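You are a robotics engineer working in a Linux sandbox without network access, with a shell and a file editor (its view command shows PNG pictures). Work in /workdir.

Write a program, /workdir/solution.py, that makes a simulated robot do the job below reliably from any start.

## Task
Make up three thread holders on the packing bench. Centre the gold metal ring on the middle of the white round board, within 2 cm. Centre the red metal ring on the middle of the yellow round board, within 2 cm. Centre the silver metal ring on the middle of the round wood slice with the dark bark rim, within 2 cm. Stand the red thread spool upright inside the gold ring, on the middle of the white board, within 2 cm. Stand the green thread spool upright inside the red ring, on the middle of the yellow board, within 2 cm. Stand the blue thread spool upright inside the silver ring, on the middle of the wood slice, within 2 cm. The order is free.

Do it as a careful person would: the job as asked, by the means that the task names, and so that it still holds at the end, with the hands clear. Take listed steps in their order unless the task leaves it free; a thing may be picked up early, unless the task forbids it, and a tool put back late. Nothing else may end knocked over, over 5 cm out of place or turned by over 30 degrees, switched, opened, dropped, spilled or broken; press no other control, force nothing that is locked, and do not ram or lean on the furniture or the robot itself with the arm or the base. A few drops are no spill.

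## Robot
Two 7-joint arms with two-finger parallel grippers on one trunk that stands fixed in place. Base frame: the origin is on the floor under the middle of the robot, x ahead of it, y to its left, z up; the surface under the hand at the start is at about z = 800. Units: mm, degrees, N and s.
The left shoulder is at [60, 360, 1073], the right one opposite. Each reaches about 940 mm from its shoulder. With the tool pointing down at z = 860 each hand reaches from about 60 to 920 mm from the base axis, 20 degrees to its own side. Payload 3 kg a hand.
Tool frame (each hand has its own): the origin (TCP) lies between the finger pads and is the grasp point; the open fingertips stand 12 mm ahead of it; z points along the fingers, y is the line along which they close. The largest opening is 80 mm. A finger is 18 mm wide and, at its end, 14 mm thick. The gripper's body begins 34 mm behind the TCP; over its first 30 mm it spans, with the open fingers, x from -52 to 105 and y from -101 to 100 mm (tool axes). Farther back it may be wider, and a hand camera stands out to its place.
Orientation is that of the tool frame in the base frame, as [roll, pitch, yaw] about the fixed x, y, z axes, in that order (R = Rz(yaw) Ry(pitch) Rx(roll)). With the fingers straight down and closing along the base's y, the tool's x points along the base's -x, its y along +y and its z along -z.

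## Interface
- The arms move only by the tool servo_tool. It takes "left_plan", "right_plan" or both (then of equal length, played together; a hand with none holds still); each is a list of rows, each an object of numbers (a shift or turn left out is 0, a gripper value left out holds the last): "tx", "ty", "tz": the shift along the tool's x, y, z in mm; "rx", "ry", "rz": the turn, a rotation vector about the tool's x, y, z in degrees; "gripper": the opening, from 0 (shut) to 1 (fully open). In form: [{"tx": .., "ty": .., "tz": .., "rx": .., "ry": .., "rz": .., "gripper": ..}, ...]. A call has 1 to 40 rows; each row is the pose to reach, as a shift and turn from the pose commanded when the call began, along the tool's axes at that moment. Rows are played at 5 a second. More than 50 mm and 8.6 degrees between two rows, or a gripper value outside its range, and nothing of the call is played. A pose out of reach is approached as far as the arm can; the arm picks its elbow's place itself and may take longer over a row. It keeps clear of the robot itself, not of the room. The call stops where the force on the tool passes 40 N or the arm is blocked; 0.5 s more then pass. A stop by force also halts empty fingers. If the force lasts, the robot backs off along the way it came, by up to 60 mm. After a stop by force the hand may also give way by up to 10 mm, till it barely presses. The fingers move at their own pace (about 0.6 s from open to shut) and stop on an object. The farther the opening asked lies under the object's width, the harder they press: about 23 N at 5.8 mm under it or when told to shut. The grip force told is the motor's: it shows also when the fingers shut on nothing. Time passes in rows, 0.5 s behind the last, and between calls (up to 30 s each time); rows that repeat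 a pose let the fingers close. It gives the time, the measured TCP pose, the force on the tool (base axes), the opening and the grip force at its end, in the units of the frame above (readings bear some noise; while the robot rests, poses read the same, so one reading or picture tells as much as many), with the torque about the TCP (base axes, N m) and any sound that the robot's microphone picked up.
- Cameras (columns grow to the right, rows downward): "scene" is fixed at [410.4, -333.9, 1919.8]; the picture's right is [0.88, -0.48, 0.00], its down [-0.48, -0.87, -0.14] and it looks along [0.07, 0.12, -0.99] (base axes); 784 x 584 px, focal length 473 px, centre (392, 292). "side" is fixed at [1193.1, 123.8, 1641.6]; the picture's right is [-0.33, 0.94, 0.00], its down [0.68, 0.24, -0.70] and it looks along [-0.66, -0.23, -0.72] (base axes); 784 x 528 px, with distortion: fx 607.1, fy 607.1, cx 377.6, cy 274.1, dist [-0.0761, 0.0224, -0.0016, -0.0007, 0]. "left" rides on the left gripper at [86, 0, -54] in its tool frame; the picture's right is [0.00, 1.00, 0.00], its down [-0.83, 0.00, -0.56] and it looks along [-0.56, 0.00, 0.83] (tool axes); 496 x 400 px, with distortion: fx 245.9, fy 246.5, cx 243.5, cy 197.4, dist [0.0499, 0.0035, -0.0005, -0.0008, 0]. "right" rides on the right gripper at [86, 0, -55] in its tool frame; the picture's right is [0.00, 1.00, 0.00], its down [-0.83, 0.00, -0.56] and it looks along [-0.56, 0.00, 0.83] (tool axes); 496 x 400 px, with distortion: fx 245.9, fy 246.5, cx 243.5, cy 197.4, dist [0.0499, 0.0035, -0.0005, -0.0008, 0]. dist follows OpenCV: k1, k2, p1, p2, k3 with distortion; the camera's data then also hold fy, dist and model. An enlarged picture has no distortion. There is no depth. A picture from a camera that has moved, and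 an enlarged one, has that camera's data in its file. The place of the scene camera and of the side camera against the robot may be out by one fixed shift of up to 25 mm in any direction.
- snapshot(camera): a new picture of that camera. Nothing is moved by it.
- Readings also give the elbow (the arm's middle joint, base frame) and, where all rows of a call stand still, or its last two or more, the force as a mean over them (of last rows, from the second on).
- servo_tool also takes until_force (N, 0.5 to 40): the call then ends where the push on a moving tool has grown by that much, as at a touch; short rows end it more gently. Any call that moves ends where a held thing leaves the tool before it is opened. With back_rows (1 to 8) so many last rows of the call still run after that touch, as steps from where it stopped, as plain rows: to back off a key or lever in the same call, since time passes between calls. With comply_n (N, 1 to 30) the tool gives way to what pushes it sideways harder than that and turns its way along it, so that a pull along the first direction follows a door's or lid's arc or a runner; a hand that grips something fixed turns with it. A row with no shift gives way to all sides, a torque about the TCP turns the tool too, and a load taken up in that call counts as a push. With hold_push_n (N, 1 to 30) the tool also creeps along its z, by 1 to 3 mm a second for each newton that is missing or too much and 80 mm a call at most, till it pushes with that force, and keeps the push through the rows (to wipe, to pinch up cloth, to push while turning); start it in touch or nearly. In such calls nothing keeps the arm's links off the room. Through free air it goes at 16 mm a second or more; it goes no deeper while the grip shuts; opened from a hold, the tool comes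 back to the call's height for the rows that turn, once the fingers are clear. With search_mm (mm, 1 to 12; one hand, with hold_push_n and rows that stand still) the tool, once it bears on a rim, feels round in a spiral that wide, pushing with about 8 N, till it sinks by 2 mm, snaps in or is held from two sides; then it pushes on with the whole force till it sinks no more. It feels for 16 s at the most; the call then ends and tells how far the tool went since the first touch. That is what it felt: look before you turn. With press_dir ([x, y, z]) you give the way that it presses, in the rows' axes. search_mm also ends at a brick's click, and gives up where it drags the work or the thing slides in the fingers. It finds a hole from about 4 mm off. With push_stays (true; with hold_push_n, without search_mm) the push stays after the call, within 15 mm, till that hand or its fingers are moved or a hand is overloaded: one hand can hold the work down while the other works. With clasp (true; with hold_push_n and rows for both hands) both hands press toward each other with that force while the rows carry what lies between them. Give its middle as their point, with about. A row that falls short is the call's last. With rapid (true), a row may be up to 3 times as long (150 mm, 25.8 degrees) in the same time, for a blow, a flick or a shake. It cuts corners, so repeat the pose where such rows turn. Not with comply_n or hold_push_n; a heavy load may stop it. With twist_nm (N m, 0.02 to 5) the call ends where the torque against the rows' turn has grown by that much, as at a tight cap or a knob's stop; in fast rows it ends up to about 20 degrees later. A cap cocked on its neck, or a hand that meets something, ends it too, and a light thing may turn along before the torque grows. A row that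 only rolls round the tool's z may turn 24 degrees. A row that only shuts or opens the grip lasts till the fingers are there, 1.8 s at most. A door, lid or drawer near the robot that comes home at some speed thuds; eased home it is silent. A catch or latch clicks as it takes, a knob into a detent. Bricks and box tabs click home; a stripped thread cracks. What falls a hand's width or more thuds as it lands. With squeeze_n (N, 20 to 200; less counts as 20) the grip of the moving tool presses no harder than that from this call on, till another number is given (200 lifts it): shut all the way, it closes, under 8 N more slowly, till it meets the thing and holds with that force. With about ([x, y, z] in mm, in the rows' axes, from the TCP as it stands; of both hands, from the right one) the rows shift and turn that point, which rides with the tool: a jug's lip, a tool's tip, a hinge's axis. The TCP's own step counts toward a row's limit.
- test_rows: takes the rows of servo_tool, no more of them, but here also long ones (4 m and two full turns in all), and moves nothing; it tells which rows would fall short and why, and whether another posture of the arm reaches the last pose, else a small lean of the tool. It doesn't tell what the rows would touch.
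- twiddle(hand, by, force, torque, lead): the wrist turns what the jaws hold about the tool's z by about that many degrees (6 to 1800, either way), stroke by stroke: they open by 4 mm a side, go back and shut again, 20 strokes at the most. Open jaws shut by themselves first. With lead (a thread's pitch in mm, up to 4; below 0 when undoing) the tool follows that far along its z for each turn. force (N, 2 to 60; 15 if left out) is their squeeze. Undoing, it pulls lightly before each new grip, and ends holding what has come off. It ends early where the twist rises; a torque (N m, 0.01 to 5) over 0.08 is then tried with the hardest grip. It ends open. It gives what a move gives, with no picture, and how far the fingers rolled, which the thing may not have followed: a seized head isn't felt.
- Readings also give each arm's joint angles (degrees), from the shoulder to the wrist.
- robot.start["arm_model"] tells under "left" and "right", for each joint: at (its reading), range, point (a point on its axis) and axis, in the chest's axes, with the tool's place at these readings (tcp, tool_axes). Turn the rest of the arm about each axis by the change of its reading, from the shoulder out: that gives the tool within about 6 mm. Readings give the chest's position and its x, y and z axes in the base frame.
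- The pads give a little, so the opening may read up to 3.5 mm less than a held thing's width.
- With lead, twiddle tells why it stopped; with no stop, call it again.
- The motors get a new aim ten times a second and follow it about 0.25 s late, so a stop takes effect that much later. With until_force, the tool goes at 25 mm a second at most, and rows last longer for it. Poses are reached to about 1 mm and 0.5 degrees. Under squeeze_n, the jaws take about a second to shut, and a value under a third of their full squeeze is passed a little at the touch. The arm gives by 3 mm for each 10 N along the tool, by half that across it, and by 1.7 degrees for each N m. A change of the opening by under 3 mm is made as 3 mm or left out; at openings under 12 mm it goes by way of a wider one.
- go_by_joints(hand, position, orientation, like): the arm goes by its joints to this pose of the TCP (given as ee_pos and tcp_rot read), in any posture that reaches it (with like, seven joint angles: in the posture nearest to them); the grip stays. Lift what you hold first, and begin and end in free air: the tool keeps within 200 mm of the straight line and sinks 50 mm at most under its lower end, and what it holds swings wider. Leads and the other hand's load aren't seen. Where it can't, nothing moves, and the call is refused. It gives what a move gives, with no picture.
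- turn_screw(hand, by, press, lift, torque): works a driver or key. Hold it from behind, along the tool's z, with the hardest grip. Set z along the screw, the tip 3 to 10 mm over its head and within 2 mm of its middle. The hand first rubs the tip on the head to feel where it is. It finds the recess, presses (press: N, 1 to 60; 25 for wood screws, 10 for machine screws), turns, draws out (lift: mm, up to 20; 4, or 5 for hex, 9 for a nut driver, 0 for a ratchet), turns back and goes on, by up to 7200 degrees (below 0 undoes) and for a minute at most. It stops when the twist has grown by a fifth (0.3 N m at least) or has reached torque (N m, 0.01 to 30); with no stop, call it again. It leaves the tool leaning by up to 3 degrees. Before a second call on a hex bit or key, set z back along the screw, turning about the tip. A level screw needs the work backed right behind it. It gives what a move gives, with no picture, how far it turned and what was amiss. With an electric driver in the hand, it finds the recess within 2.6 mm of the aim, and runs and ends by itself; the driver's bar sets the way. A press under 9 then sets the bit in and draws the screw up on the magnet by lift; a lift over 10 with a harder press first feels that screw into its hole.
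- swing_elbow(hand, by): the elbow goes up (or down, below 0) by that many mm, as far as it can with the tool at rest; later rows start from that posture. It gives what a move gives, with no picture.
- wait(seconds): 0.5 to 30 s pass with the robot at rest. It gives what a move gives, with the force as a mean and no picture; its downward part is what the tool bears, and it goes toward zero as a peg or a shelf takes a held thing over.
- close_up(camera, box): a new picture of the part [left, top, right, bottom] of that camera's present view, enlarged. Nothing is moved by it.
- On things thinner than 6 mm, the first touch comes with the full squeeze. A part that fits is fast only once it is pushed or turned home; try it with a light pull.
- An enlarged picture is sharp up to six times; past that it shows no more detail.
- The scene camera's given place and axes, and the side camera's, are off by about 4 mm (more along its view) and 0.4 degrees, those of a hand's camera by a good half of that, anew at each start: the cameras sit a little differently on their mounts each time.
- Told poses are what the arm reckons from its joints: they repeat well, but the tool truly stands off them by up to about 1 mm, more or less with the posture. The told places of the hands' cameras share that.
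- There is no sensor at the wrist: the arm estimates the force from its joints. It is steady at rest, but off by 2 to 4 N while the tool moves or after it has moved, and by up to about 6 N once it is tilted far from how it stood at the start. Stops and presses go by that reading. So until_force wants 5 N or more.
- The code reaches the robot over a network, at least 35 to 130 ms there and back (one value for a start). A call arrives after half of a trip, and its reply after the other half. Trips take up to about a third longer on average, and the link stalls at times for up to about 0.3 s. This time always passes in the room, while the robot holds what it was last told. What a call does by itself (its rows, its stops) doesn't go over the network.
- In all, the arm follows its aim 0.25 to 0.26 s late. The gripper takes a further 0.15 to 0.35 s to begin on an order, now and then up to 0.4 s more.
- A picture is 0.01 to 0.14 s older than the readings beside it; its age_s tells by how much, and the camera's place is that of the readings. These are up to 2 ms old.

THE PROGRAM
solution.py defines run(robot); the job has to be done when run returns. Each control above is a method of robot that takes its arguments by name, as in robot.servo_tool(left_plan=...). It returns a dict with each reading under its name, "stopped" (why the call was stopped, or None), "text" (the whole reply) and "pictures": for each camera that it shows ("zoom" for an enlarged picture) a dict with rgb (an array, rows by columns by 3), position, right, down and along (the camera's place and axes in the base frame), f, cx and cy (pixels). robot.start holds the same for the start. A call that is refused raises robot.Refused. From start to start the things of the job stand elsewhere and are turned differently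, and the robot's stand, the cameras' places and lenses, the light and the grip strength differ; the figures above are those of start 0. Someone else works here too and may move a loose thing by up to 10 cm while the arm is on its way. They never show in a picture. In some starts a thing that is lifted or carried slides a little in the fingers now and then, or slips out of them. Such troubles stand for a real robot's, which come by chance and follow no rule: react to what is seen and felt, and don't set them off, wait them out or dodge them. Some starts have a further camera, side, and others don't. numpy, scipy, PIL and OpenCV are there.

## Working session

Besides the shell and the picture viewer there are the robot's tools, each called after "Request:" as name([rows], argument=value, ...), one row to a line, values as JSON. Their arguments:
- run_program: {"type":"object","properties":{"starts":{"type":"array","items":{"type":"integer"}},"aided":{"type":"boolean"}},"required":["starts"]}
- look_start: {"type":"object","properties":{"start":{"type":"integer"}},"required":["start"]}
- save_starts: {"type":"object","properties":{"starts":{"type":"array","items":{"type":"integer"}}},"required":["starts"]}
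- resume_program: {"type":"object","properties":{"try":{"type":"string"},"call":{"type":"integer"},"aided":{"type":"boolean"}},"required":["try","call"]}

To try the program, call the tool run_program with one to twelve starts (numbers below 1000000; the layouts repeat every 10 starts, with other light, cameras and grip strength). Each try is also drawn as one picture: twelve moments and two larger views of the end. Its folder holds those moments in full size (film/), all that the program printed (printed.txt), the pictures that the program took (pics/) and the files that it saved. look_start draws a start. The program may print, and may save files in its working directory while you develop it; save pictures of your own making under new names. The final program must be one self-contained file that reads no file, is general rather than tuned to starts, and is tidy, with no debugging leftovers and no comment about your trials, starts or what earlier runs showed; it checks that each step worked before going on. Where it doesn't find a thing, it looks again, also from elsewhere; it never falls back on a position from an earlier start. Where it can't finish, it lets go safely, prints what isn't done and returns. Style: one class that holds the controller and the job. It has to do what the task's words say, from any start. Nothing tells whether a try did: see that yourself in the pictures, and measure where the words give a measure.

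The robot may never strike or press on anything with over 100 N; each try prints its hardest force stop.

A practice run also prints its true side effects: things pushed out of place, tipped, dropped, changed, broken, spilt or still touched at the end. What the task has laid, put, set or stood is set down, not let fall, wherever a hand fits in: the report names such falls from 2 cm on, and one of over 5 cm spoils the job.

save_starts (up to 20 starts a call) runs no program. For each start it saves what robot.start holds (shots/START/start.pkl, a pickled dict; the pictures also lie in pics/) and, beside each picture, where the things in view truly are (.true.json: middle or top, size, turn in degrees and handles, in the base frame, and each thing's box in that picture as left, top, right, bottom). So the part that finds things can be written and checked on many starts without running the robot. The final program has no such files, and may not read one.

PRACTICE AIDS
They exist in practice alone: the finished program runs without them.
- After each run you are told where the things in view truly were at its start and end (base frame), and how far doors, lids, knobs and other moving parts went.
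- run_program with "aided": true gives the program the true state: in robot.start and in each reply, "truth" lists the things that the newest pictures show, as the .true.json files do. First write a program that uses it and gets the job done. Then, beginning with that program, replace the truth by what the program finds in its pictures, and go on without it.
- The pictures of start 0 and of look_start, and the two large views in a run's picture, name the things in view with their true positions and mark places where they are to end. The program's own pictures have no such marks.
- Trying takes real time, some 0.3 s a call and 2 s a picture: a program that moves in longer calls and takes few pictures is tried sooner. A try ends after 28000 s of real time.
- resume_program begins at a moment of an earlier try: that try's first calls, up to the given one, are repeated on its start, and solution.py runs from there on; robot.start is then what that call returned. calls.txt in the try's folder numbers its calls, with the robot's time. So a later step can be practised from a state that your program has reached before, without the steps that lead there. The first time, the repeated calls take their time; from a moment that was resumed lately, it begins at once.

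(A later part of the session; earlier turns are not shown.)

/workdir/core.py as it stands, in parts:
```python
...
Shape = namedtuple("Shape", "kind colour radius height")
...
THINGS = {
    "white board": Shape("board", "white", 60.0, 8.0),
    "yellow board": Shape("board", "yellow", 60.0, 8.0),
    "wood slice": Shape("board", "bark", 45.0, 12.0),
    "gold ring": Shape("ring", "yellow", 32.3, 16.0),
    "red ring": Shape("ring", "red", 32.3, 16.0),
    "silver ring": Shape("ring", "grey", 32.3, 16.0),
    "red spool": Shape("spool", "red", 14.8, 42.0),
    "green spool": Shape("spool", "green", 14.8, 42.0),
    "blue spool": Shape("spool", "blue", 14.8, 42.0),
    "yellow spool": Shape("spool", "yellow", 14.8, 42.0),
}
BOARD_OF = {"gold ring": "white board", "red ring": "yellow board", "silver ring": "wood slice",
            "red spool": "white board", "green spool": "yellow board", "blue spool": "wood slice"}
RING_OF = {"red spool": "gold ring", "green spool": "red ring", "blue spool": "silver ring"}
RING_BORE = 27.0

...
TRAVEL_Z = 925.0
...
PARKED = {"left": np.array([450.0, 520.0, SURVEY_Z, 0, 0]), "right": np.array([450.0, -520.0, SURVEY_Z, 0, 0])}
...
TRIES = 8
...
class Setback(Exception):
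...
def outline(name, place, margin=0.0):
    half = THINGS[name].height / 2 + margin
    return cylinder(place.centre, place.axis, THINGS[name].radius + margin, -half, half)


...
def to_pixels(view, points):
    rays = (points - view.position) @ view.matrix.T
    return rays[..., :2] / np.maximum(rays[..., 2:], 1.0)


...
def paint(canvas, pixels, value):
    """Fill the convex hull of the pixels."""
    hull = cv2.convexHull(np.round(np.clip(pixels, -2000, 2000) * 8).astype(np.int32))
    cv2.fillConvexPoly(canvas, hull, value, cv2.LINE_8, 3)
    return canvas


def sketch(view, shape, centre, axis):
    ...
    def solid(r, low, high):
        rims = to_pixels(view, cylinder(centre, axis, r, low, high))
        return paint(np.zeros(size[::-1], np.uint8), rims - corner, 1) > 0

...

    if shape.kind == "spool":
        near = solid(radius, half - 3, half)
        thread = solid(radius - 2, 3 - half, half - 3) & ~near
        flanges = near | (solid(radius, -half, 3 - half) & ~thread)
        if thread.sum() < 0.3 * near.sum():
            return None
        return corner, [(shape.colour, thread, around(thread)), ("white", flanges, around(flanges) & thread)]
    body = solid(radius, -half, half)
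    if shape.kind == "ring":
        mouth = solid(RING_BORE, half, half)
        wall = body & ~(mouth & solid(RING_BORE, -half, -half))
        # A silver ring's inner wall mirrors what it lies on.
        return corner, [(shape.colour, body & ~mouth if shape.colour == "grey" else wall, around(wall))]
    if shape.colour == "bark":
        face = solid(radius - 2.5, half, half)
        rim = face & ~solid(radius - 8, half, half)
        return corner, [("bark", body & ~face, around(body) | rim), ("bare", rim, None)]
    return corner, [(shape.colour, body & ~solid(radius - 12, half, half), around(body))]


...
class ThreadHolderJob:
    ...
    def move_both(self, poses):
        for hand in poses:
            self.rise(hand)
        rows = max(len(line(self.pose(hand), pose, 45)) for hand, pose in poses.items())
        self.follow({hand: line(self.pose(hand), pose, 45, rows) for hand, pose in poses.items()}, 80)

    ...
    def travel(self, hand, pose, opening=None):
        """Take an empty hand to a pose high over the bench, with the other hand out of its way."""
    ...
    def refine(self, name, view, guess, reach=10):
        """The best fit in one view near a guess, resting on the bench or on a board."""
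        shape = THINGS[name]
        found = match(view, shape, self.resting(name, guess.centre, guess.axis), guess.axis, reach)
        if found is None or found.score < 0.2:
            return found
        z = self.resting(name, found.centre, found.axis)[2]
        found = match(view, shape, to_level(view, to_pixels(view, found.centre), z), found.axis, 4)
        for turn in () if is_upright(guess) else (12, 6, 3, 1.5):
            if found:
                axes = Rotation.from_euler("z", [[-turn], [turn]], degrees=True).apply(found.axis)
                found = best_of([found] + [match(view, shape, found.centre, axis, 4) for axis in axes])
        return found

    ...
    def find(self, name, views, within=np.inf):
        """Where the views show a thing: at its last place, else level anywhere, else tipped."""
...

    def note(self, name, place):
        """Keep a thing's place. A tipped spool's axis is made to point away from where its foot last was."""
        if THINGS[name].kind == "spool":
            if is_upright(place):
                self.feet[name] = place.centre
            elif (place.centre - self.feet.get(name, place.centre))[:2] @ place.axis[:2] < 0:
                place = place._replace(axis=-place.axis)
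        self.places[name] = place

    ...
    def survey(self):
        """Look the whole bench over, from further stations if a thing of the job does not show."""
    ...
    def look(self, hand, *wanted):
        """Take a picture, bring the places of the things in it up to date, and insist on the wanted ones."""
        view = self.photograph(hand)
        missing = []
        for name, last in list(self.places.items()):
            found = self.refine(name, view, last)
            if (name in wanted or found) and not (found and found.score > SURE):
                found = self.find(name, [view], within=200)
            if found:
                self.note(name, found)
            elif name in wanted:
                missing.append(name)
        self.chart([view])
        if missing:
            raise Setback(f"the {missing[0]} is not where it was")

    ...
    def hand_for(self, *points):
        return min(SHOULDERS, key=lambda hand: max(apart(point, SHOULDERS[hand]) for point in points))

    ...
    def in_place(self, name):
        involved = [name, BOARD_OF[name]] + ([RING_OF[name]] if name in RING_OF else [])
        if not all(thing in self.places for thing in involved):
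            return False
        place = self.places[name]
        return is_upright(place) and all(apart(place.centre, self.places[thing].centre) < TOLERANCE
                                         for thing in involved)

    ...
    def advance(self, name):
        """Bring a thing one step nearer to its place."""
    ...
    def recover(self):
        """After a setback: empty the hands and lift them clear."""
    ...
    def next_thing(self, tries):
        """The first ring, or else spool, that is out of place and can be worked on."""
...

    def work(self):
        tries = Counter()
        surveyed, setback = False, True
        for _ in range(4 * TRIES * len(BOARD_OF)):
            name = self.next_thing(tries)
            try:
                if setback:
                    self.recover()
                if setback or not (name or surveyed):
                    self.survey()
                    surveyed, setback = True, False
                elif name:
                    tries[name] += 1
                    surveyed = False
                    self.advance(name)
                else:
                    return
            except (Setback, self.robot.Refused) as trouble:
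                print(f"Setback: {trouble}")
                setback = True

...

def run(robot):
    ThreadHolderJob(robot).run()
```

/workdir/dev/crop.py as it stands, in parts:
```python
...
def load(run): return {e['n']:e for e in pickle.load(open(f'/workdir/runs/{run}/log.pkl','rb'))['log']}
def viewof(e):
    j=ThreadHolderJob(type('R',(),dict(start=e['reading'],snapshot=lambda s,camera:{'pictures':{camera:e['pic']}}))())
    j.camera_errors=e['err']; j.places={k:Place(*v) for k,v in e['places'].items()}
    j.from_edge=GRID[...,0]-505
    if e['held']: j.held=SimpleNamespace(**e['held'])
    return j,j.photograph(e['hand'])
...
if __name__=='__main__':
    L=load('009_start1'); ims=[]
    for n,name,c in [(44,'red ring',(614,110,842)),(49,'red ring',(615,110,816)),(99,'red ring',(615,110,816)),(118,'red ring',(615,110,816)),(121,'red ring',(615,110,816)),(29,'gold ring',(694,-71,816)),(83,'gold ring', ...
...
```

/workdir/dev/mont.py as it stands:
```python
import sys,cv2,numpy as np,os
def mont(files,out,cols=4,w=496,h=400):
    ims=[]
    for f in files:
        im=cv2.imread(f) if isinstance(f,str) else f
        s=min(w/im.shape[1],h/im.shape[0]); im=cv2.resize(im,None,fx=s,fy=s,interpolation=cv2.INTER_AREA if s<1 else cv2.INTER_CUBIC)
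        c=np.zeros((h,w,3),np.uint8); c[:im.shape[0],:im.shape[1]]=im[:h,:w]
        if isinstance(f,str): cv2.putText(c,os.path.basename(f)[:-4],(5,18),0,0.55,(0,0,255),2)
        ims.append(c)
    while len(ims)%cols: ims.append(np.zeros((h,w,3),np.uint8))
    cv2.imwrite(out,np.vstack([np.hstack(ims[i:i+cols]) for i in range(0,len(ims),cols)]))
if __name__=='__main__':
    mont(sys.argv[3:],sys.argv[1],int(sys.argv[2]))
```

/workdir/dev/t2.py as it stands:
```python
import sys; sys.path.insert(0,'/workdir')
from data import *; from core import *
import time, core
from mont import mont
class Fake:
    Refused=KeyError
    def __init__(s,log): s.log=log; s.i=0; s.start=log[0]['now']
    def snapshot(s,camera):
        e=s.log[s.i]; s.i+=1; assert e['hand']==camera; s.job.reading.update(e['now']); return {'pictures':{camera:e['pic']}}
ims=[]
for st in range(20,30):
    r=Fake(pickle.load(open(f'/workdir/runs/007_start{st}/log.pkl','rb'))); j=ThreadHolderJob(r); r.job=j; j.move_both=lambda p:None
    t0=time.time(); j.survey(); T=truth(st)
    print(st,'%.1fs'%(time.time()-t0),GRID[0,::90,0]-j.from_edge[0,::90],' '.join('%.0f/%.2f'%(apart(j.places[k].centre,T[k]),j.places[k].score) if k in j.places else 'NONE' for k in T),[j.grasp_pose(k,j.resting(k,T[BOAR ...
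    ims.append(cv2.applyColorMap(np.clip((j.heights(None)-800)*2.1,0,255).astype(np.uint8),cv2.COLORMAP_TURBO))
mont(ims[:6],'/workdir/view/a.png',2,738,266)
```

View /workdir/view/a.png

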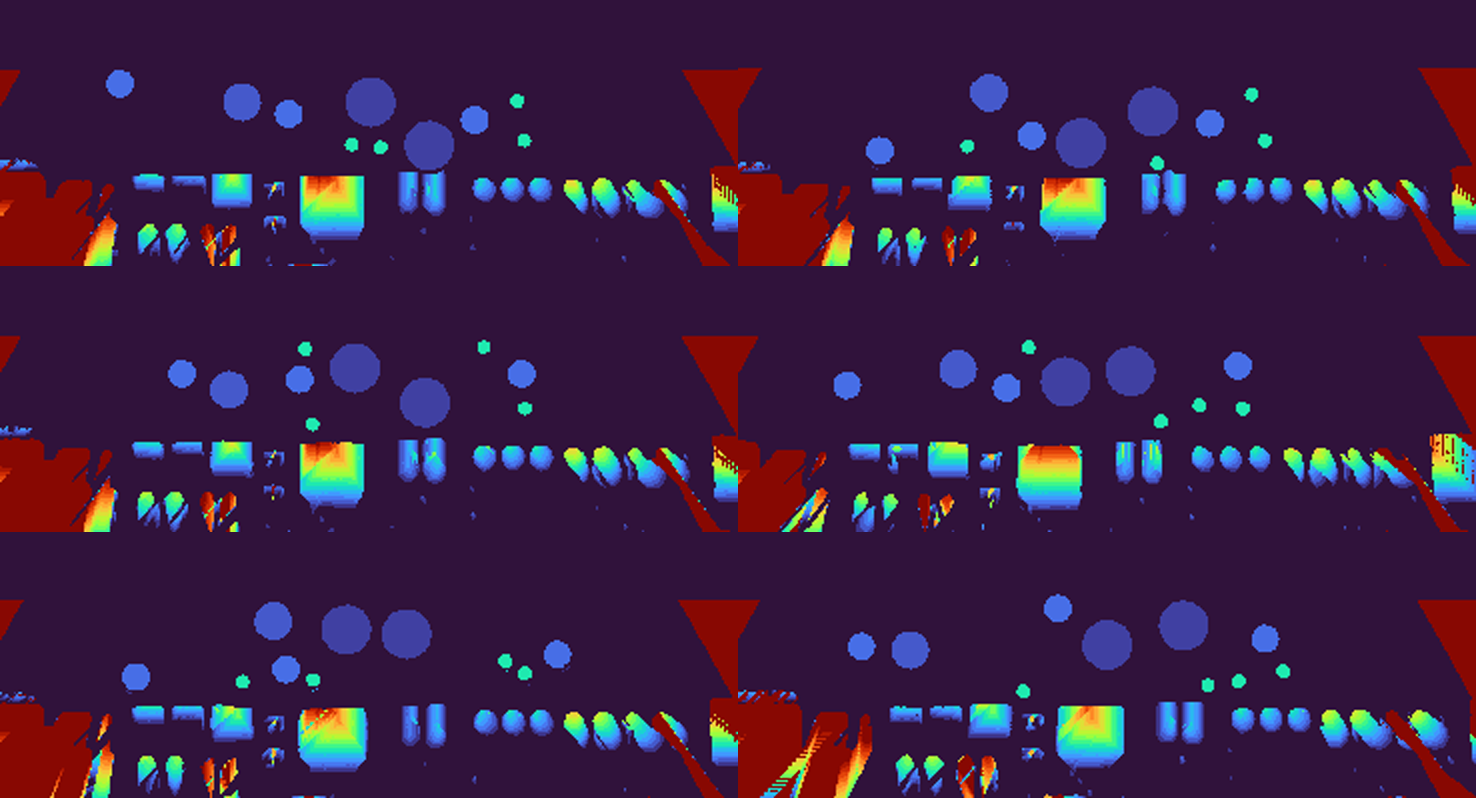

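```bash
cd /workdir; python3 - <<'EOF'
s=open('core.py').read()
def rep(a,b):
    global s
    assert s.count(a)==1,(a,s.count(a))
    s=s.replace(a,b)
rep('''    "gold ring": Shape("ring", "yellow", 32.3, 16.0),
    "red ring": Shape("ring", "red", 32.3, 16.0),
    "silver ring": Shape("ring", "grey", 32.3, 16.0),
''','')
rep('''    "yellow spool": Shape("spool", "yellow", 14.8, 42.0),
''','''    "yellow spool": Shape("spool", "yellow", 14.8, 42.0),
    "gold ring": Shape("ring", "yellow", 31.7, 16.0),
    "red ring": Shape("ring", "red", 31.7, 16.0),
    "silver ring": Shape("ring", "grey", 31.7, 16.0),
''')
rep("RING_BORE = 27.0","RING_BORE = 26.7")
rep('''    body = solid(radius, -half, half)
    if shape.kind == "ring":
        mouth''','''    if shape.kind == "ring":
        half -= 1
        body, mouth''')
rep('''body, mouth = solid(RING_BORE, half, half)''','''body, mouth = solid(radius, -half, half), solid(RING_BORE, half, half)''')
rep('''    if shape.colour == "bark":
        face''','''    body = solid(radius, -half, half)
    if shape.colour == "bark":
        face''')
rep('''    def note(self, name, place):
        """Keep a thing's place. A tipped spool's axis is made to point away from where its foot last was."""
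        if THINGS[name].kind == "spool":
''','''    def note(self, name, place, views=()):
        """Keep a thing's place. A tipped spool's axis is made to point away from where its foot last was.

        Spools are masked out of the views, so that they do not count against the rings they hide.
        """
        if THINGS[name].kind == "spool":
            for view in views:
                paint(view.seen, to_pixels(view, outline(name, place, 1)), 0)
''')
rep('''                if found:
                    self.note(name, found)
                else:
                    self.places.pop(name, None)''','''                if found:
                    self.note(name, found, views)
                else:
                    self.places.pop(name, None)''')
rep('''        for name, last in list(self.places.items()):
            found = self.refine(name, view, last)
''','''        for name in filter(self.places.get, THINGS):
            found = self.refine(name, view, self.places[name])
''')
rep('''            if found:
                self.note(name, found)
            elif name in wanted:''','''            if found:
                self.note(name, found, [view])
            elif name in wanted:''')
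a=s.index('    def work(self):'); b=s.index('def run(robot)')
s=s[:a]+'''    def inspect(self):
        """Take a close look at each board and at what is on it."""
        for board in filter(self.places.get, dict.fromkeys(BOARD_OF.values())):
            centre = self.places[board].centre
            hand = self.hand_for(centre)
            self.travel(hand, np.r_[centre[:2], TRAVEL_Z, 0, 0], 80)
            self.look(hand, board, *[name for name in BOARD_OF if BOARD_OF[name] == board and self.in_place(name)])

    def work(self):
        tries = Counter()
        inspected, setback = False, True
        while tries["setbacks"] < 3 * TRIES:
            name = self.next_thing(tries)
            try:
                if setback:
                    self.recover()
                    self.survey()
                    inspected = setback = False
                elif name:
                    tries[name] += 1
                    inspected = False
                    self.advance(name)
                elif not inspected:
                    self.inspect()
                    inspected = True
                else:
                    return
            except (Setback, self.robot.Refused) as trouble:
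                print(f"Setback: {trouble}")
                tries["setbacks"] += 1
                setback = True

    def run(self):
        self.work()
        self.move_both(PARKED)
        undone = [name for name in BOARD_OF if not self.in_place(name)]
        print(f"Not done: {', '.join(undone)}" if undone else "All three thread holders are made up.")


'''+s[b:]
open('core.py','w').write(s)
EOF
cat > dev/c5.py <<'EOF'
from crop import *
L=load('009_start1')
j,_=viewof(L[118]); V=[viewof(L[n])[1] for n in (118,119,121,122,124,125)]
for name in THINGS:
    f=j.find(name,V); print(name,f)
    if f: j.note(name,f,V)
for n in (49,83,99,116):
    j,v=viewof(L[n]); j.look(L[n]['hand']); print(n,{k:round(p.score,2) for k,p in j.places.items()})
EOF
python3 dev/c5.py;python3 dev/t2.py | cut -c 1-130; cat core.py dev/hooks.py > solution.py
```

```text
white board Place(centre=array([697.21186132, -72.21546134, 804.        ]), axis=array([0., 0., 1.]), score=np.float64(0.8661618232727051))
yellow board Place(centre=array([619.0777902 , 108.94741541, 804.        ]), axis=array([0., 0., 1.]), score=np.float64(0.8908645709355673))
wood slice Place(centre=array([ 572.35416325, -300.75452019,  806.        ]), axis=array([0., 0., 1.]), score=np.float64(0.7198477188746134))
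red spool Place(centre=array([697.07046269, -74.08845701, 829.        ]), axis=array([0., 0., 1.]), score=np.float64(0.7339681088924408))
green spool Place(centre=array([617.31549308, 108.75534385, 829.        ]), axis=array([0., 0., 1.]), score=np.float64(0.7326481938362122))
blue spool Place(centre=array([ 569.48537034, -300.73324966,  833.        ]), axis=array([0., 0., 1.]), score=np.float64(0.8260985215504965))
yellow spool Place(centre=array([691.80001516, 388.88818507, 821.        ]), axis=array([0., 0., 1.]), score=np.float64(0.6939394672711691))
gold ring Place(centre=array([696.86343424, -73.40515447, 816.        ]), axis=array([0., 0., 1.]), score=np.float64(0.5763928964734077))
red ring Place(centre=array([616.36117227, 108.60343382, 816.        ]), axis=array([0., 0., 1.]), score=np.float64(0.7616636355717977))
silver ring Place(centre=array([ 569.71394693, -300.26564687,  820.        ]), axis=array([0., 0., 1.]), score=np.float64(0.818268895149231))
49 {'white board': 0.83, 'yellow board': 0.94, 'wood slice': 0.81, 'silver ring': np.float64(0.75), 'red spool': 0.81, 'green spool': 0.93, 'blue spool': np.float64(0.79), 'yellow spool': 0.83, 'gold ring': 0.78, 'red ring': 0.86}
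83 {'white board': 0.92, 'yellow board': 0.94, 'wood slice': 0.71, 'green spool': 0.93, 'blue spool': 0.89, 'yellow spool': 0.83, 'gold ring': 0.72, 'red ring': np.float64(0.49), 'silver ring': 0.74, 'red spool': 0.71}
99 {'white board': 0.74, 'yellow board': 0.92, 'wood slice': 0.71, 'blue spool': 0.89, 'yellow spool': 0.87, 'gold ring': 0.75, 'red ring': 0.87, 'silver ring': 0.74, 'red spool': 0.81, 'green spool': 0.83}
116 {'white board': 0.84, 'yellow board': 0.92, 'wood slice': 0.68, 'yellow spool': 0.87, 'gold ring': np.float64(0.54), 'red ring': 0.68, 'silver ring': 0.86, 'red spool': np.float64(0.54), 'green spool': 0.83, 'blue spool': 0.89}
20 6.3s [505. 505. 505. 505. 505.] 3/0.77 3/0.92 4/0.82 3/0.91 0/0.81 2/0.77 3/0.77 3/0.81 3/0.78 3/0.73 [0.0, 0.0, 0.0, 0.0, 0.0,
21 4.7s [500. 500. 500. 500. 500.] 3/0.77 4/0.86 5/0.82 5/0.87 1/0.79 4/0.81 4/0.76 5/0.79 4/0.77 5/0.71 [20.0, 0.0, 0.0, 0.0, 0.0
22 3.4s [505. 505. 505. 505. 505.] 2/0.76 2/0.90 2/0.84 1/0.91 3/0.76 3/0.80 4/0.74 2/0.86 2/0.77 3/0.71 [0.0, 0.0, 0.0, -10.0, 0.
23 3.8s [505. 505. 505. 505. 505.] 5/0.83 4/0.89 2/0.86 4/0.83 8/0.84 4/0.78 5/0.79 7/0.83 5/0.78 4/0.72 [0.0, 0.0, 0.0, 0.0, 0.0,
24 5.2s [500. 500. 500. 500. 500.] 3/0.75 1/0.92 2/0.71 1/0.90 4/0.78 4/0.78 1/0.72 2/0.72 4/0.76 2/0.59 [20.0, 0.0, 0.0, 0.0, 10.
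25 5.5s [500. 500. 500. 500. 500.] 5/0.79 6/0.90 6/0.79 6/0.92 5/0.79 4/0.78 5/0.76 6/0.81 5/0.75 5/0.67 [0.0, 0.0, 0.0, 0.0, 0.0,
26 5.6s [505. 505. 505. 505. 505.] 3/0.79 3/0.92 1/0.83 1/0.92 4/0.75 3/0.78 4/0.62 2/0.81 3/0.81 2/0.73 [30.0, 0.0, 0.0, 0.0, 0.0
27 3.7s [505. 505. 505. 505. 505.] 1/0.78 1/0.91 1/0.81 1/0.92 3/0.82 3/0.77 2/0.77 1/0.77 2/0.75 2/0.69 [0.0, 0.0, 0.0, -10.0, 0.
28 4.9s [505. 505. 505. 505. 505.] 1/0.80 1/0.91 2/0.79 1/0.90 3/0.77 3/0.78 0/0.76 1/0.81 2/0.76 2/0.71 [0.0, 0.0, 0.0, 0.0, 0.0,
29 5.3s [500. 500. 500. 500. 500.] 5/0.78 5/0.92 4/0.84 5/0.90 5/0.79 6/0.77 6/0.79 6/0.85 6/0.78 5/0.71 [0.0, 0.0, 0.0, 10.0, 0.0
```

Request:
run_program(starts=[0,2,3,4,5,6,7,8,9], aided=true)

```text
start 0: the program ran to its end; ended at 235 s after 166 calls; force stops 0; side effects: none; picture: runs/010_start0/film.png
truly, at the start (base frame, mm): wire coil middle [626.0, -199.0, 808.0], turned -113.0 degrees; round board middle [594.0, 6.0, 804.0], turned 172.0 degrees; wire coil middle [641.0, 267.0, 808.0], turned 169.0 degrees; round board middle [704.0, 153.0, 804.0], turned 89.0 degrees; wire coil middle [548.0, -622.0, 808.0], turned 71.0 degrees; wood slice middle [594.0, -317.0, 806.0], turned 88.0 degrees; thread spool middle [708.0, 31.0, 821.0], turned -134.0 degrees; thread spool middle [591.0, 373.0, 821.0], turned 69.0 degrees; thread spool middle [701.0, -41.0, 821.0], turned 109.0 degrees; thread spool middle [690.0, 390.0, 821.0], turned 90.0 degrees; badge front middle [810.0, 290.0, 803.0], turned 90.0 degrees; badge back middle [810.0, 360.0, 803.0], turned 90.0 degrees; leather tag middle [820.0, 165.0, 802.0], turned -90.0 degrees; badge back middle [810.0, 430.0, 803.0], turned 90.0 degrees; leather tag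 middle [820.0, 100.0, 802.0], turned -90.0 degrees; paint pot middle [810.0, 510.0, 818.0], turned 90.0 degrees
truly, at the end (base frame, mm): wire coil middle [596.0, 6.0, 816.0], turned -112.0 degrees; round board middle [594.0, 6.0, 804.0], turned 172.0 degrees; wire coil middle [704.0, 153.0, 816.0], turned 169.0 degrees; round board middle [704.0, 153.0, 804.0], turned 89.0 degrees; wire coil middle [598.0, -317.0, 820.0], turned 71.0 degrees; wood slice middle [596.0, -316.0, 806.0], turned 88.0 degrees; thread spool middle [592.0, 7.0, 829.0], turned -127.0 degrees; thread spool middle [699.0, 158.0, 829.0], turned 73.0 degrees; thread spool middle [598.0, -316.0, 833.0], turned 108.0 degrees; thread spool middle [690.0, 390.0, 821.0], turned 90.0 degrees; paint pot middle [810.0, 510.0, 818.0], turned 90.0 degrees; glue stick middle [810.0, -650.0, 844.0], turned -90.0 degrees
d ring [703.9 154.5 816. ] s0.75
      silver ring [ 596.9 -319.6  820. ] s0.81
      red spool [591.7   9.1 829. ] s0.62
      green spool [697.9 158.5 829. ] s0.69
ADVANCE blue spool
    grasp_pose [700.9 -39.5 833.    0.    0. ]
  #141 t=193.9 l[3] [ 451.1  520.2 1079.8] w79.7 Fz-1.1  
  #142 t=195.7 r[6] [700.7 -40.1 924.8] w51.9 Fz0.6  
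    look #143 blue spool [700.9 -41.7 821. ] s0.88
    grasp_pose [700.9 -41.7 833.    0.    0. ]
  #144 t=197.1 r[3] [701.  -41.2 872.7] w51.9 Fz-0.1  
    look #145 blue spool [701.6 -41.1 821. ] s0.94
  #146 t=198.1 r[1] [700.9 -41.4 873. ] w51.9 Fz-0.1  
  #147 t=200.4 r[9] [701.9 -41.  833.3] w51.9 Fz1.0  
  #149 t=202.2 r[3] [702.1 -41.2 833.4] w28.2 Fz0.8  
  #150 t=207.8 r[25] [ 598.7 -319.3  875.8] w28.2 Fz0.6  
      TRUE thread spool [701.0, -41.0, 821.0] -> [597.0, -319.0, 864.0] tilt 1 in-hand [ 1.6  0.3 11.8]
    measure_held (array([ 3.1, -0.9,  9.4]), array([ 0.,  0., -1.]))
    aim #151 wood slice [ 594.3 -317.4  806. ] s0.70, silver ring [ 596.2 -318.5  820. ] s0.89
  #152 t=209.2 r[1] [ 598.  -317.8  875.9] w28.2 Fz0.7  
  #153 t=212.8 r[16] [ 598.4 -317.2  845.3] w28.2 Fz0.9 stopped in row 15 (right hand): the force on the tool changed by as much as 
      TRUE thread spool [597.0, -319.0, 864.0] -> [597.0, -317.0, 833.0] tilt 1 in-hand [ 1.3  0.2 12.3]
  #154 t=214.2 r[6] [ 600.  -317.   845.3] w28.2 Fz0.6 stopped in row 5 (right hand): the force on the tool changed by as much as  
  #155 t=215.4 r[3] [ 599.1 -316.6  845.4] w52.3 Fz-0.8  
  #156 t=216.8 r[4] [ 599.8 -317.4  925.1] w52.3 Fz1.7  
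    look #157 blue spool [ 597.6 -317.2  833. ] s0.89, wood slice [ 595.2 -317.4  806. ] s0.71
  #158 t=219.0 r[7] [ 449.7 -520.5 1078.9] w52.3 Fz0.4  
  #159 t=222.9 l[13] [593.7   8.2 925.4] w79.7 Fz1.1  
    look #160 white board [594.4   5.9 804. ] s0.92, gold ring [596.8   5.3 816. ] s0.70, red spool [593.3   7.  829. ] s0.68
  #161 t=225.5 l[5] [704.  149.3 924.9] w79.7 Fz-1.3  
    look #162 yellow board [703.6 152.8 804. ] s0.91, red ring [704.7 153.  816. ] s0.82, green spool [698.7 156.8 829. ] s0.80
  #163 t=229.4 l[11] [ 450.7  521.2 1078.9] w79.7 Fz-1.7  
  #164 t=232.1 r[7] [ 595.1 -317.9  925.5] w80.0 Fz0.1  
    look #165 wood slice [ 595.2 -317.4  806. ] s0.69, silver ring [ 597.9 -318.5  820. ] s0.87, blue spool [ 597.6 -317.2  833. ] s0.89
  #166 t=235.1 l[7] [ 449.5  520.2 1080.2] w79.7 Fz-1.3 r[7] [ 452.1 -518.4 1079.3] w80.0 Fz0.0  
All three thread holders are made up.
cpu 24 real 397

start 2: the program ran to its end; ended at 203 s after 142 calls; force stops 0; side effects: none; picture: runs/010_start2/film.png
truly, at the start (base frame, mm): wire coil middle [620.0, -172.0, 808.0], turned 73.0 degrees; round board middle [591.0, -34.0, 804.0], turned -54.0 degrees; wire coil middle [605.0, 381.0, 808.0], turned 159.0 degrees; round board middle [678.0, 141.0, 804.0], turned 109.0 degrees; wire coil middle [605.0, -465.0, 808.0], turned 168.0 degrees; wood slice middle [646.0, -347.0, 806.0], turned 107.0 degrees; thread spool middle [730.0, -139.0, 821.0], turned -174.0 degrees; thread spool middle [539.0, 287.0, 821.0], turned -160.0 degrees; thread spool middle [543.0, -158.0, 821.0], turned 133.0 degrees; leather tag middle [820.0, 100.0, 802.0], turned -90.0 degrees; thread spool middle [690.0, 390.0, 821.0], turned 90.0 degrees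; leather tag middle [820.0, 165.0, 802.0], turned -90.0 degrees; rubber stamp middle [810.0, -235.0, 835.0], turned -90.0 degrees
truly, at the end (base frame, mm): wire coil middle [590.0, -34.0, 816.0], turned 74.0 degrees; round board middle [592.0, -33.0, 804.0], turned -54.0 degrees; wire coil middle [681.0, 142.0, 816.0], turned 163.0 degrees; round board middle [678.0, 141.0, 804.0], turned 109.0 degrees; wire coil middle [650.0, -347.0, 820.0], turned 169.0 degrees; wood slice middle [646.0, -347.0, 806.0], turned 107.0 degrees; thread spool middle [587.0, -36.0, 829.0], turned -174.0 degrees; thread spool middle [679.0, 141.0, 829.0], turned -160.0 degrees; thread spool middle [651.0, -347.0, 833.0], turned 134.0 degrees; thread spool middle [690.0, 390.0, 821.0], turned 90.0 degrees; paint pot middle [810.0, 510.0, 818.0], turned 90.0 degrees; glue stick middle [810.0, -650.0, 844.0], turned -90.0 degrees
 l[4] [680.8 142.8 924.6] w52.2 Fz-0.7  
    look #116 green spool [680.4 142.6 829. ] s0.85, yellow board [678.3 142.3 804. ] s0.69
ADVANCE blue spool
    grasp_pose [ 543.1 -158.4  833.     0.     0. ]
  #117 t=161.2 l[11] [ 451.   520.9 1080.6] w52.2 Fz-0.4  
  #118 t=164.3 r[9] [ 542.2 -160.4  926. ] w52.1 Fz-0.8  
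    look #119 blue spool [ 543.9 -156.2  821. ] s0.86
    grasp_pose [ 543.9 -156.2  833.     0.     0. ]
  #120 t=166.3 r[3] [ 544.  -155.9  873.1] w52.1 Fz-0.6  
    look #121 blue spool [ 544.6 -156.2  821. ] s0.93
  #122 t=167.3 r[1] [ 544.  -155.9  873.1] w52.1 Fz-0.6  
  #123 t=169.7 r[9] [ 544.7 -156.3  832.5] w52.1 Fz-0.6  
  #125 t=171.3 r[3] [ 544.6 -156.3  832.5] w28.9 Fz-0.6  
  #126 t=175.9 r[20] [ 651.  -347.8  874.5] w28.9 Fz0.1  
      TRUE thread spool [543.0, -158.0, 821.0] -> [650.0, -348.0, 864.0] tilt 1 in-hand [ 1.  -0.2 10.5]
    measure_held (array([0.7, 2. , 8.5]), array([ 0., -0., -1.]))
    aim #127 wood slice [ 649.1 -345.   806. ] s0.70, silver ring [ 651.5 -345.3  820. ] s0.88
  #128 t=177.1 r[1] [ 651.8 -347.4  874.8] w28.9 Fz1.0  
  #129 t=180.8 r[16] [ 652.1 -347.3  844. ] w28.9 Fz0.6 stopped in row 16 (right hand): the force on the tool changed by as much as 
      TRUE thread spool [650.0, -348.0, 864.0] -> [651.0, -347.0, 833.0] tilt 1 in-hand [ 1.1  0.3 11. ]
  #130 t=182.2 r[5] [ 651.9 -347.2  844. ] w28.9 Fz0.6 stopped in row 4 (right hand): the force on the tool changed by as much as  
  #131 t=183.3 r[3] [ 651.9 -347.3  843.9] w51.9 Fz0.2  
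  #132 t=184.7 r[4] [ 651.8 -347.4  925. ] w51.9 Fz-0.2  
    look #133 blue spool [ 652.  -345.9  833. ] s0.88, wood slice [ 648.3 -345.8  806. ] s0.68
  #134 t=187.0 r[8] [593.9 -29.9 923.7] w79.8 Fz0.3  
    look #135 white board [592.9 -31.7 804. ] s0.82, gold ring [589.8 -32.4 816. ] s0.75, red spool [588.7 -34.9 829. ] s0.64
  #136 t=190.3 r[12] [ 450.6 -521.8 1077. ] w79.8 Fz0.7  
  #137 t=193.1 l[11] [679.8 143.5 924.6] w80.0 Fz0.2  
    look #138 yellow board [678.7 142.1 804. ] s0.65, red ring [681.4 142.4 816. ] s0.86, green spool [680.9 142.1 829. ] s0.85
  #139 t=197.2 l[11] [ 451.   521.4 1078.7] w80.0 Fz2.1  
  #140 t=199.9 r[7] [ 648.5 -346.7  926.1] w79.8 Fz-0.6  
    look #141 wood slice [ 648.3 -345.8  806. ] s0.67, silver ring [ 651.5 -346.   820. ] s0.84, blue spool [ 652.8 -345.9  833. ] s0.87
  #142 t=202.8 l[7] [ 449.2  520.1 1080.1] w80.0 Fz0.8 r[7] [ 451.6 -519.  1078.1] w79.8 Fz-0.4  
All three thread holders are made up.
cpu 19 real 337

start 3: the program ran to its end; ended at 367 s after 213 calls; force stops 0; side effects: none; picture: runs/010_start3/film.png
truly, at the start (base frame, mm): wire coil middle [640.0, -246.0, 808.0], turned -113.0 degrees; round board middle [625.0, -100.0, 804.0], turned 90.0 degrees; wire coil middle [585.0, 329.0, 808.0], turned 72.0 degrees; round board middle [599.0, 62.0, 804.0], turned -142.0 degrees; wire coil middle [634.0, -643.0, 808.0], turned 169.0 degrees; wood slice middle [594.0, -368.0, 806.0], turned -35.0 degrees; thread spool middle [682.0, 232.0, 821.0], turned 174.0 degrees; thread spool middle [720.0, 138.0, 821.0], turned -147.0 degrees; thread spool middle [539.0, -192.0, 821.0], turned 105.0 degrees; thread spool middle [690.0, 340.0, 821.0], turned 90.0 degrees; leather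 tag middle [820.0, 115.0, 802.0], turned -90.0 degrees; badge front middle [810.0, 240.0, 803.0], turned 90.0 degrees; leather tag middle [820.0, 50.0, 802.0], turned -90.0 degrees; badge back middle [810.0, 310.0, 803.0], turned 90.0 degrees; badge back middle [810.0, 380.0, 803.0], turned 90.0 degrees; rubber stamp middle [810.0, -285.0, 835.0], turned -90.0 degrees
truly, at the end (base frame, mm): wire coil middle [625.0, -101.0, 816.0], turned -116.0 degrees; round board middle [625.0, -100.0, 804.0], turned 90.0 degrees; wire coil middle [597.0, 62.0, 816.0], turned 73.0 degrees; round board middle [599.0, 62.0, 804.0], turned -142.0 degrees; wire coil middle [595.0, -371.0, 820.0], turned 154.0 degrees; wood slice middle [594.0, -368.0, 806.0], turned -35.0 degrees; thread spool middle [626.0, -100.0, 829.0], turned 179.0 degrees; thread spool middle [597.0, 62.0, 829.0], turned -147.0 degrees; thread spool middle [595.0, -369.0, 833.0], turned 108.0 degrees; thread spool middle [690.0, 340.0, 821.0], turned 90.0 degrees; paint pot middle [810.0, 535.0, 818.0], turned 90.0 degrees
.0, -370.0, 820.0] tilt 0
  #187 t=321.6 r[5] [ 596.1 -377.3  925.1] w79.7 Fz-1.0  
    look #188 silver ring [ 594.3 -370.9  820. ] s0.89, wood slice [ 593.4 -369.   806. ] s0.55
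ADVANCE blue spool
    grasp_pose [ 649.5 -278.9  833.     0.     0. ]
  #189 t=325.4 r[11] [ 649.8 -278.6  924.4] w51.5 Fz0.2  
    look #190 blue spool [ 649.5 -279.6  821. ] s0.84
    grasp_pose [ 649.5 -279.6  833.     0.     0. ]
  #191 t=328.1 r[3] [ 649.4 -279.5  874. ] w51.5 Fz-0.5  
    look #192 blue spool [ 649.5 -279.6  821. ] s0.91
  #193 t=329.2 r[1] [ 649.2 -279.7  872.5] w51.5 Fz-0.5  
  #194 t=331.4 r[8] [ 650.1 -279.3  833.1] w51.5 Fz0.7  
  #196 t=333.2 r[3] [ 650.2 -279.7  833.2] w27.9 Fz0.7  
  #197 t=336.1 r[11] [ 594.2 -370.2  874.7] w27.9 Fz-0.3  
      TRUE thread spool [650.0, -279.0, 821.0] -> [593.0, -370.0, 863.0] tilt 1 in-hand [ 1.2  0.2 11.7]
    measure_held (array([ 0.7, -1.3, 12.2]), array([ 0.,  0., -1.]))
    aim #198 wood slice [ 593.9 -368.   806. ] s0.65, silver ring [ 595.  -370.5  820. ] s0.91
  #199 t=337.6 r[1] [ 595.7 -368.9  874.8] w27.9 Fz-0.6  
  #200 t=341.1 r[14] [ 595.8 -368.   845.2] w27.9 Fz-0.1 stopped in row 14 (right hand): the force on the tool changed by as much as 
      TRUE thread spool [593.0, -370.0, 863.0] -> [595.0, -368.0, 833.0] tilt 1 in-hand [ 0.8 -0.  12.2]
  #201 t=342.5 r[4] [ 595.7 -368.2  845.2] w27.9 Fz0.1 stopped in row 4 (right hand): the force on the tool changed by as much as  
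  #202 t=343.7 r[3] [ 595.7 -368.2  845.2] w52.1 Fz-0.3  
  #203 t=345.1 r[4] [ 595.4 -367.9  924.7] w52.1 Fz0.1  
    look #204 blue spool [ 595.  -368.8  833. ] s0.86, wood slice [ 594.8 -368.8  806. ] s0.66
  #205 t=347.4 r[7] [624.8 -99.1 926.3] w80.0 Fz-0.7  
    look #206 white board [624.6 -99.2 804. ] s0.89, gold ring [ 624.1 -100.2  816. ] s0.74, red spool [625.8 -99.6 829. ] s0.70
  #207 t=351.3 r[11] [ 453.  -521.  1078.2] w80.0 Fz0.1  
  #208 t=355.1 l[12] [598.9  64.3 926.1] w80.0 Fz-1.9  
    look #209 yellow board [598.8  61.3 804. ] s0.95, red ring [596.6  61.  816. ] s0.85, green spool [596.9  61.4 829. ] s0.84
  #210 t=361.6 l[12] [ 449.9  518.8 1078.8] w80.0 Fz-1.1  
  #211 t=364.2 r[6] [ 592.8 -369.8  924.7] w80.0 Fz-1.1  
    look #212 wood slice [ 593.9 -368.   806. ] s0.65, silver ring [ 595.  -370.5  820. ] s0.86, blue spool [ 594.2 -368.8  833. ] s0.86
  #213 t=367.1 l[6] [ 449.4  519.9 1079.8] w80.0 Fz-1.4 r[6] [ 451.6 -518.6 1080.6] w80.0 Fz-1.0  
All three thread holders are made up.
cpu 112 real 632

start 4: the program ran to its end; ended at 233 s after 151 calls; force stops 0; side effects: none; picture: runs/010_start4/film.png
truly, at the start (base frame, mm): wire coil middle [683.0, -206.0, 808.0], turned -89.0 degrees; round board middle [582.0, -56.0, 804.0], turned -92.0 degrees; wire coil middle [641.0, 472.0, 808.0], turned 145.0 degrees; round board middle [591.0, 94.0, 804.0], turned -172.0 degrees; wire coil middle [702.0, -579.0, 808.0], turned 19.0 degrees; wood slice middle [563.0, -237.0, 806.0], turned 60.0 degrees; thread spool middle [708.0, -139.0, 821.0], turned 91.0 degrees; thread spool middle [658.0, 341.0, 821.0], turned -100.0 degrees; thread spool middle [714.0, -313.0, 821.0], turned -142.0 degrees; leather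 tag middle [820.0, 165.0, 802.0], turned -90.0 degrees; leather tag middle [820.0, 100.0, 802.0], turned -90.0 degrees; badge front middle [810.0, 290.0, 803.0], turned 90.0 degrees; thread spool middle [690.0, 390.0, 821.0], turned 90.0 degrees; badge back middle [810.0, 360.0, 803.0], turned 90.0 degrees; rubber stamp middle [810.0, -235.0, 835.0], turned -90.0 degrees; flat kit box middle [840.0, -90.0, 815.0], turned -90.0 degrees
truly, at the end (base frame, mm): wire coil middle [586.0, -54.0, 816.0], turned -89.0 degrees; round board middle [582.0, -56.0, 804.0], turned -92.0 degrees; wire coil middle [590.0, 94.0, 816.0], turned 145.0 degrees; round board middle [591.0, 94.0, 804.0], turned -172.0 degrees; wire coil middle [565.0, -237.0, 820.0], turned 19.0 degrees; wood slice middle [563.0, -237.0, 806.0], turned 60.0 degrees; thread spool middle [586.0, -56.0, 829.0], turned 96.0 degrees; thread spool middle [590.0, 94.0, 829.0], turned -99.0 degrees; thread spool middle [556.0, -236.0, 833.0], turned -142.0 degrees; thread spool middle [690.0, 390.0, 821.0], turned 90.0 degrees; paint pot middle [810.0, 510.0, 818.0], turned 90.0 degrees
tool changed by as much as w 
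  #124 t=188.8 l[3] [591.7  94.4 840.8] w51.9 Fz0.3  
  #125 t=190.2 l[4] [591.7  94.8 923.9] w51.9 Fz0.2  
    look #126 green spool [591.1  94.6 829. ] s0.84, yellow board [592.4  93.9 804. ] s0.95
ADVANCE blue spool
    grasp_pose [ 715.7 -323.2  833.     0.     0. ]
  #127 t=194.0 l[11] [ 452.   520.4 1078.9] w51.9 Fz0.6  
  #128 t=196.4 r[9] [ 715.5 -323.1  925. ] w52.2 Fz0.6  
    look #129 blue spool [ 715.7 -313.   821. ] s0.89
    grasp_pose [ 715.7 -313.   833.     0.     0. ]
  #130 t=197.7 r[3] [ 716.2 -313.   873.1] w52.2 Fz1.0  
    look #131 blue spool [ 717.8 -313.   821. ] s0.90
  #132 t=198.7 r[1] [ 717.6 -313.3  872.9] w52.2 Fz0.0  
  #133 t=200.9 r[8] [ 718.  -313.   832.8] w52.2 Fz0.9  
  #135 t=202.7 r[3] [ 718.2 -312.7  832.9] w28.1 Fz0.8  
  #136 t=206.6 r[16] [ 564.4 -236.1  875. ] w28.1 Fz-0.2  
      TRUE thread spool [714.0, -313.0, 821.0] -> [560.0, -236.0, 863.0] tilt 0 in-hand [ 4.4  0.1 12. ]
    measure_held (array([-6.7,  0.4, 16.4]), array([-0.2 , -0.  , -0.98]))
    aim #137 wood slice [ 564.6 -236.7  806. ] s0.60, silver ring [ 567.6 -236.2  820. ] s0.68
  #138 t=207.9 r[1] [ 560.5 -237.6  874.8] w28.1 Fz-0.7  
      TRUE thread spool [560.0, -236.0, 863.0] -> [557.0, -237.0, 863.0] tilt 0 in-hand [ 3.5  0.5 11.8]
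  #139 t=210.9 r[12] [ 560.6 -236.1  847.1] w28.1 Fz1.1  
      TRUE thread spool [557.0, -237.0, 863.0] -> [557.0, -236.0, 835.0] tilt 0 in-hand [ 3.6  0.1 12.1]
  #140 t=212.1 r[3] [ 560.5 -236.1  846.9] w52.0 Fz1.2  
  #141 t=213.5 r[4] [ 560.2 -236.8  925. ] w52.0 Fz-1.0  
    look #142 blue spool [ 558.4 -235.7  833. ] s0.84, wood slice [ 564.6 -236.7  806. ] s0.61
  #143 t=215.7 r[5] [582.2 -52.8 925. ] w80.0 Fz0.2  
    look #144 white board [583.6 -52.1 804. ] s0.50, gold ring [587.3 -53.2 816. ] s0.75, red spool [588.7 -55.  829. ] s0.76
  #145 t=220.2 r[12] [ 451.2 -521.2 1077.5] w80.0 Fz0.1  
  #146 t=223.8 l[11] [592.6  99.  925.5] w79.9 Fz2.0  
    look #147 yellow board [591.7  94.  804. ] s0.94, red ring [590.8  94.4 816. ] s0.87, green spool [591.2  94.3 829. ] s0.83
  #148 t=227.5 l[11] [ 450.3  519.9 1078.4] w79.9 Fz0.1  
  #149 t=230.5 r[8] [ 564.8 -236.7  926.3] w80.0 Fz-1.4  
    look #150 wood slice [ 564.6 -236.7  806. ] s0.63, silver ring [ 567.6 -236.2  820. ] s0.75, blue spool [ 558.4 -236.4  833. ] s0.85
  #151 t=233.0 l[8] [ 451.1  520.3 1078.8] w79.9 Fz1.5 r[8] [ 449.5 -519.9 1080.7] w80.0 Fz-0.3  
All three thread holders are made up.
cpu 27 real 402

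start 5: the program ran to its end; ended at 206 s after 139 calls; force stops 0; side effects: none; picture: runs/010_start5/film.png
truly, at the start (base frame, mm): wire coil middle [534.0, -122.0, 808.0], turned -123.0 degrees; round board middle [625.0, 0.0, 804.0], turned 90.0 degrees; wire coil middle [610.0, 395.0, 808.0], turned 70.0 degrees; round board middle [577.0, 191.0, 804.0], turned 148.0 degrees; wire coil middle [627.0, -612.0, 808.0], turned 91.0 degrees; wood slice middle [636.0, -490.0, 806.0], turned 68.0 degrees; thread spool middle [726.0, 252.0, 821.0], turned 71.0 degrees; thread spool middle [716.0, 328.0, 821.0], turned 65.0 degrees; thread spool middle [741.0, -209.0, 821.0], turned 41.0 degrees; leather tag middle [820.0, 215.0, 802.0], turned -90.0 degrees; leather tag middle [820.0, 150.0, 802.0], turned -90.0 degrees; badge front middle [810.0, 340.0, 803.0], turned 90.0 degrees; thread spool middle [690.0, 440.0, 821.0], turned 90.0 degrees; badge back middle [810.0, 410.0, 803.0], turned 90.0 degrees; flat kit box middle [840.0, -40.0, 815.0], turned -90.0 degrees; ink pad middle [810.0, -290.0, 807.0], turned 90.0 degrees
truly, at the end (base frame, mm): wire coil middle [624.0, 0.0, 816.0], turned -123.0 degrees; round board middle [625.0, 0.0, 804.0], turned 90.0 degrees; wire coil middle [575.0, 192.0, 816.0], turned 70.0 degrees; round board middle [577.0, 191.0, 804.0], turned 148.0 degrees; wire coil middle [637.0, -491.0, 820.0], turned 105.0 degrees; wood slice middle [636.0, -490.0, 806.0], turned 68.0 degrees; thread spool middle [620.0, 0.0, 829.0], turned 71.0 degrees; thread spool middle [570.0, 192.0, 829.0], turned 65.0 degrees; thread spool middle [636.0, -490.0, 833.0], turned 40.0 degrees; thread spool middle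 [690.0, 440.0, 821.0], turned 90.0 degrees; glue stick middle [810.0, -600.0, 844.0], turned -90.0 degrees; paint pot middle [810.0, 560.0, 818.0], turned 90.0 degrees
=161.5 l[4] [569.4 192.1 924.5] w51.7 Fz0.6  
    look #113 green spool [570.5 191.9 829. ] s0.80, yellow board [575.7 190.1 804. ] s0.84
ADVANCE blue spool
    grasp_pose [ 738.3 -204.6  833.     0.     0. ]
  #114 t=164.1 l[9] [ 449.5  519.5 1078.8] w51.7 Fz-2.0  
  #115 t=167.6 r[11] [ 737.6 -204.5  926.7] w51.7 Fz1.2  
    look #116 blue spool [ 739.9 -210.5  821. ] s0.84
    grasp_pose [ 739.9 -210.5  833.     0.     0. ]
  #117 t=169.8 r[3] [ 740.1 -210.5  872. ] w51.7 Fz1.4  
    look #118 blue spool [ 739.9 -209.9  821. ] s0.92
  #119 t=170.8 r[1] [ 739.8 -209.4  873.2] w51.7 Fz0.0  
  #120 t=173.1 r[9] [ 740.2 -209.9  832.2] w51.7 Fz1.9  
  #122 t=174.9 r[3] [ 740.2 -209.9  832.4] w28.3 Fz2.6  
  #123 t=180.8 r[26] [ 634.5 -491.7  873.3] w28.3 Fz0.7  
      TRUE thread spool [741.0, -209.0, 821.0] -> [636.0, -491.0, 862.0] tilt 0 in-hand [-1.5  0.7 11.3]
    measure_held (array([-0.4, -0.4, 11.4]), array([-0., -0., -1.]))
    aim #124 wood slice [ 635.1 -491.1  806. ] s0.66, silver ring [ 635.1 -491.8  820. ] s0.89
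  #125 t=182.0 r[1] [ 634.6 -491.6  874.3] w28.3 Fz0.6  
  #126 t=185.3 r[14] [ 635.3 -490.6  844.7] w28.3 Fz2.8 stopped in row 14 (right hand): the force on the tool changed by as much as 
      TRUE thread spool [636.0, -491.0, 862.0] -> [637.0, -490.0, 833.0] tilt 0 in-hand [-1.7  0.6 11.7]
  #127 t=186.7 r[4] [ 635.2 -490.7  844.7] w28.3 Fz2.7 stopped in row 4 (right hand): the force on the tool changed by as much as  
  #128 t=188.3 r[3] [ 635.2 -490.7  844.7] w52.3 Fz2.3  
  #129 t=189.7 r[4] [ 634.6 -490.5  924.1] w52.3 Fz1.6  
    look #130 blue spool [ 634.8 -491.1  833. ] s0.87, wood slice [ 635.1 -491.1  806. ] s0.66
  #131 t=192.7 r[11] [624.4  -1.5 925.1] w80.0 Fz1.7  
    look #132 white board [623.7  -1.1 804. ] s0.94, gold ring [622.8  -0.9 816. ] s0.73, red spool [618.8  -0.9 829. ] s0.62
  #133 t=196.4 r[13] [ 448.7 -520.4 1076.5] w80.0 Fz0.7  
  #134 t=198.7 l[9] [575.3 190.  924.4] w79.6 Fz0.5  
    look #135 yellow board [575.7 190.1 804. ] s0.83, red ring [576.2 191.7 816. ] s0.77, green spool [570.5 191.9 829. ] s0.80
  #136 t=201.4 l[9] [ 449.5  520.9 1078.4] w79.6 Fz-1.0  
  #137 t=203.3 r[6] [ 635.3 -490.4  924.8] w80.0 Fz1.2  
    look #138 wood slice [ 635.1 -491.1  806. ] s0.66, silver ring [ 635.1 -491.8  820. ] s0.84, blue spool [ 634.8 -491.1  833. ] s0.86
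  #139 t=206.2 l[6] [ 449.6  519.3 1080. ] w79.6 Fz0.0 r[6] [ 450.5 -520.3 1079.7] w80.0 Fz0.5  
All three thread holders are made up.
cpu 21 real 333

start 6: the program ran to its end; ended at 192 s after 124 calls; force stops 0; side effects: none; picture: runs/010_start6/film.png
truly, at the start (base frame, mm): wire coil middle [719.0, -132.0, 808.0], turned 72.0 degrees; round board middle [618.0, -8.0, 804.0], turned -87.0 degrees; wire coil middle [573.0, 451.0, 808.0], turned -27.0 degrees; round board middle [669.0, 190.0, 804.0], turned -82.0 degrees; wire coil middle [627.0, -490.0, 808.0], turned 134.0 degrees; wood slice middle [611.0, -244.0, 806.0], turned -8.0 degrees; thread spool middle [532.0, 156.0, 821.0], turned 130.0 degrees; thread spool middle [664.0, 471.0, 821.0], turned 99.0 degrees; thread spool middle [526.0, -109.0, 821.0], turned -47.0 degrees; rubber stamp middle [810.0, -235.0, 835.0], turned -90.0 degrees; ink pad middle [810.0, -340.0, 807.0], turned 90.0 degrees; thread spool middle [690.0, 390.0, 821.0], turned 90.0 degrees; rubber stamp middle [895.0, -235.0, 835.0], turned -90.0 degrees; wooden plaque middle [810.0, -450.0, 806.0], turned -90.0 degrees; acrylic bottle middle [920.0, -345.0, 849.0], turned -90.0 degrees; flat kit box middle [840.0, -90.0, 815.0], turned -90.0 degrees
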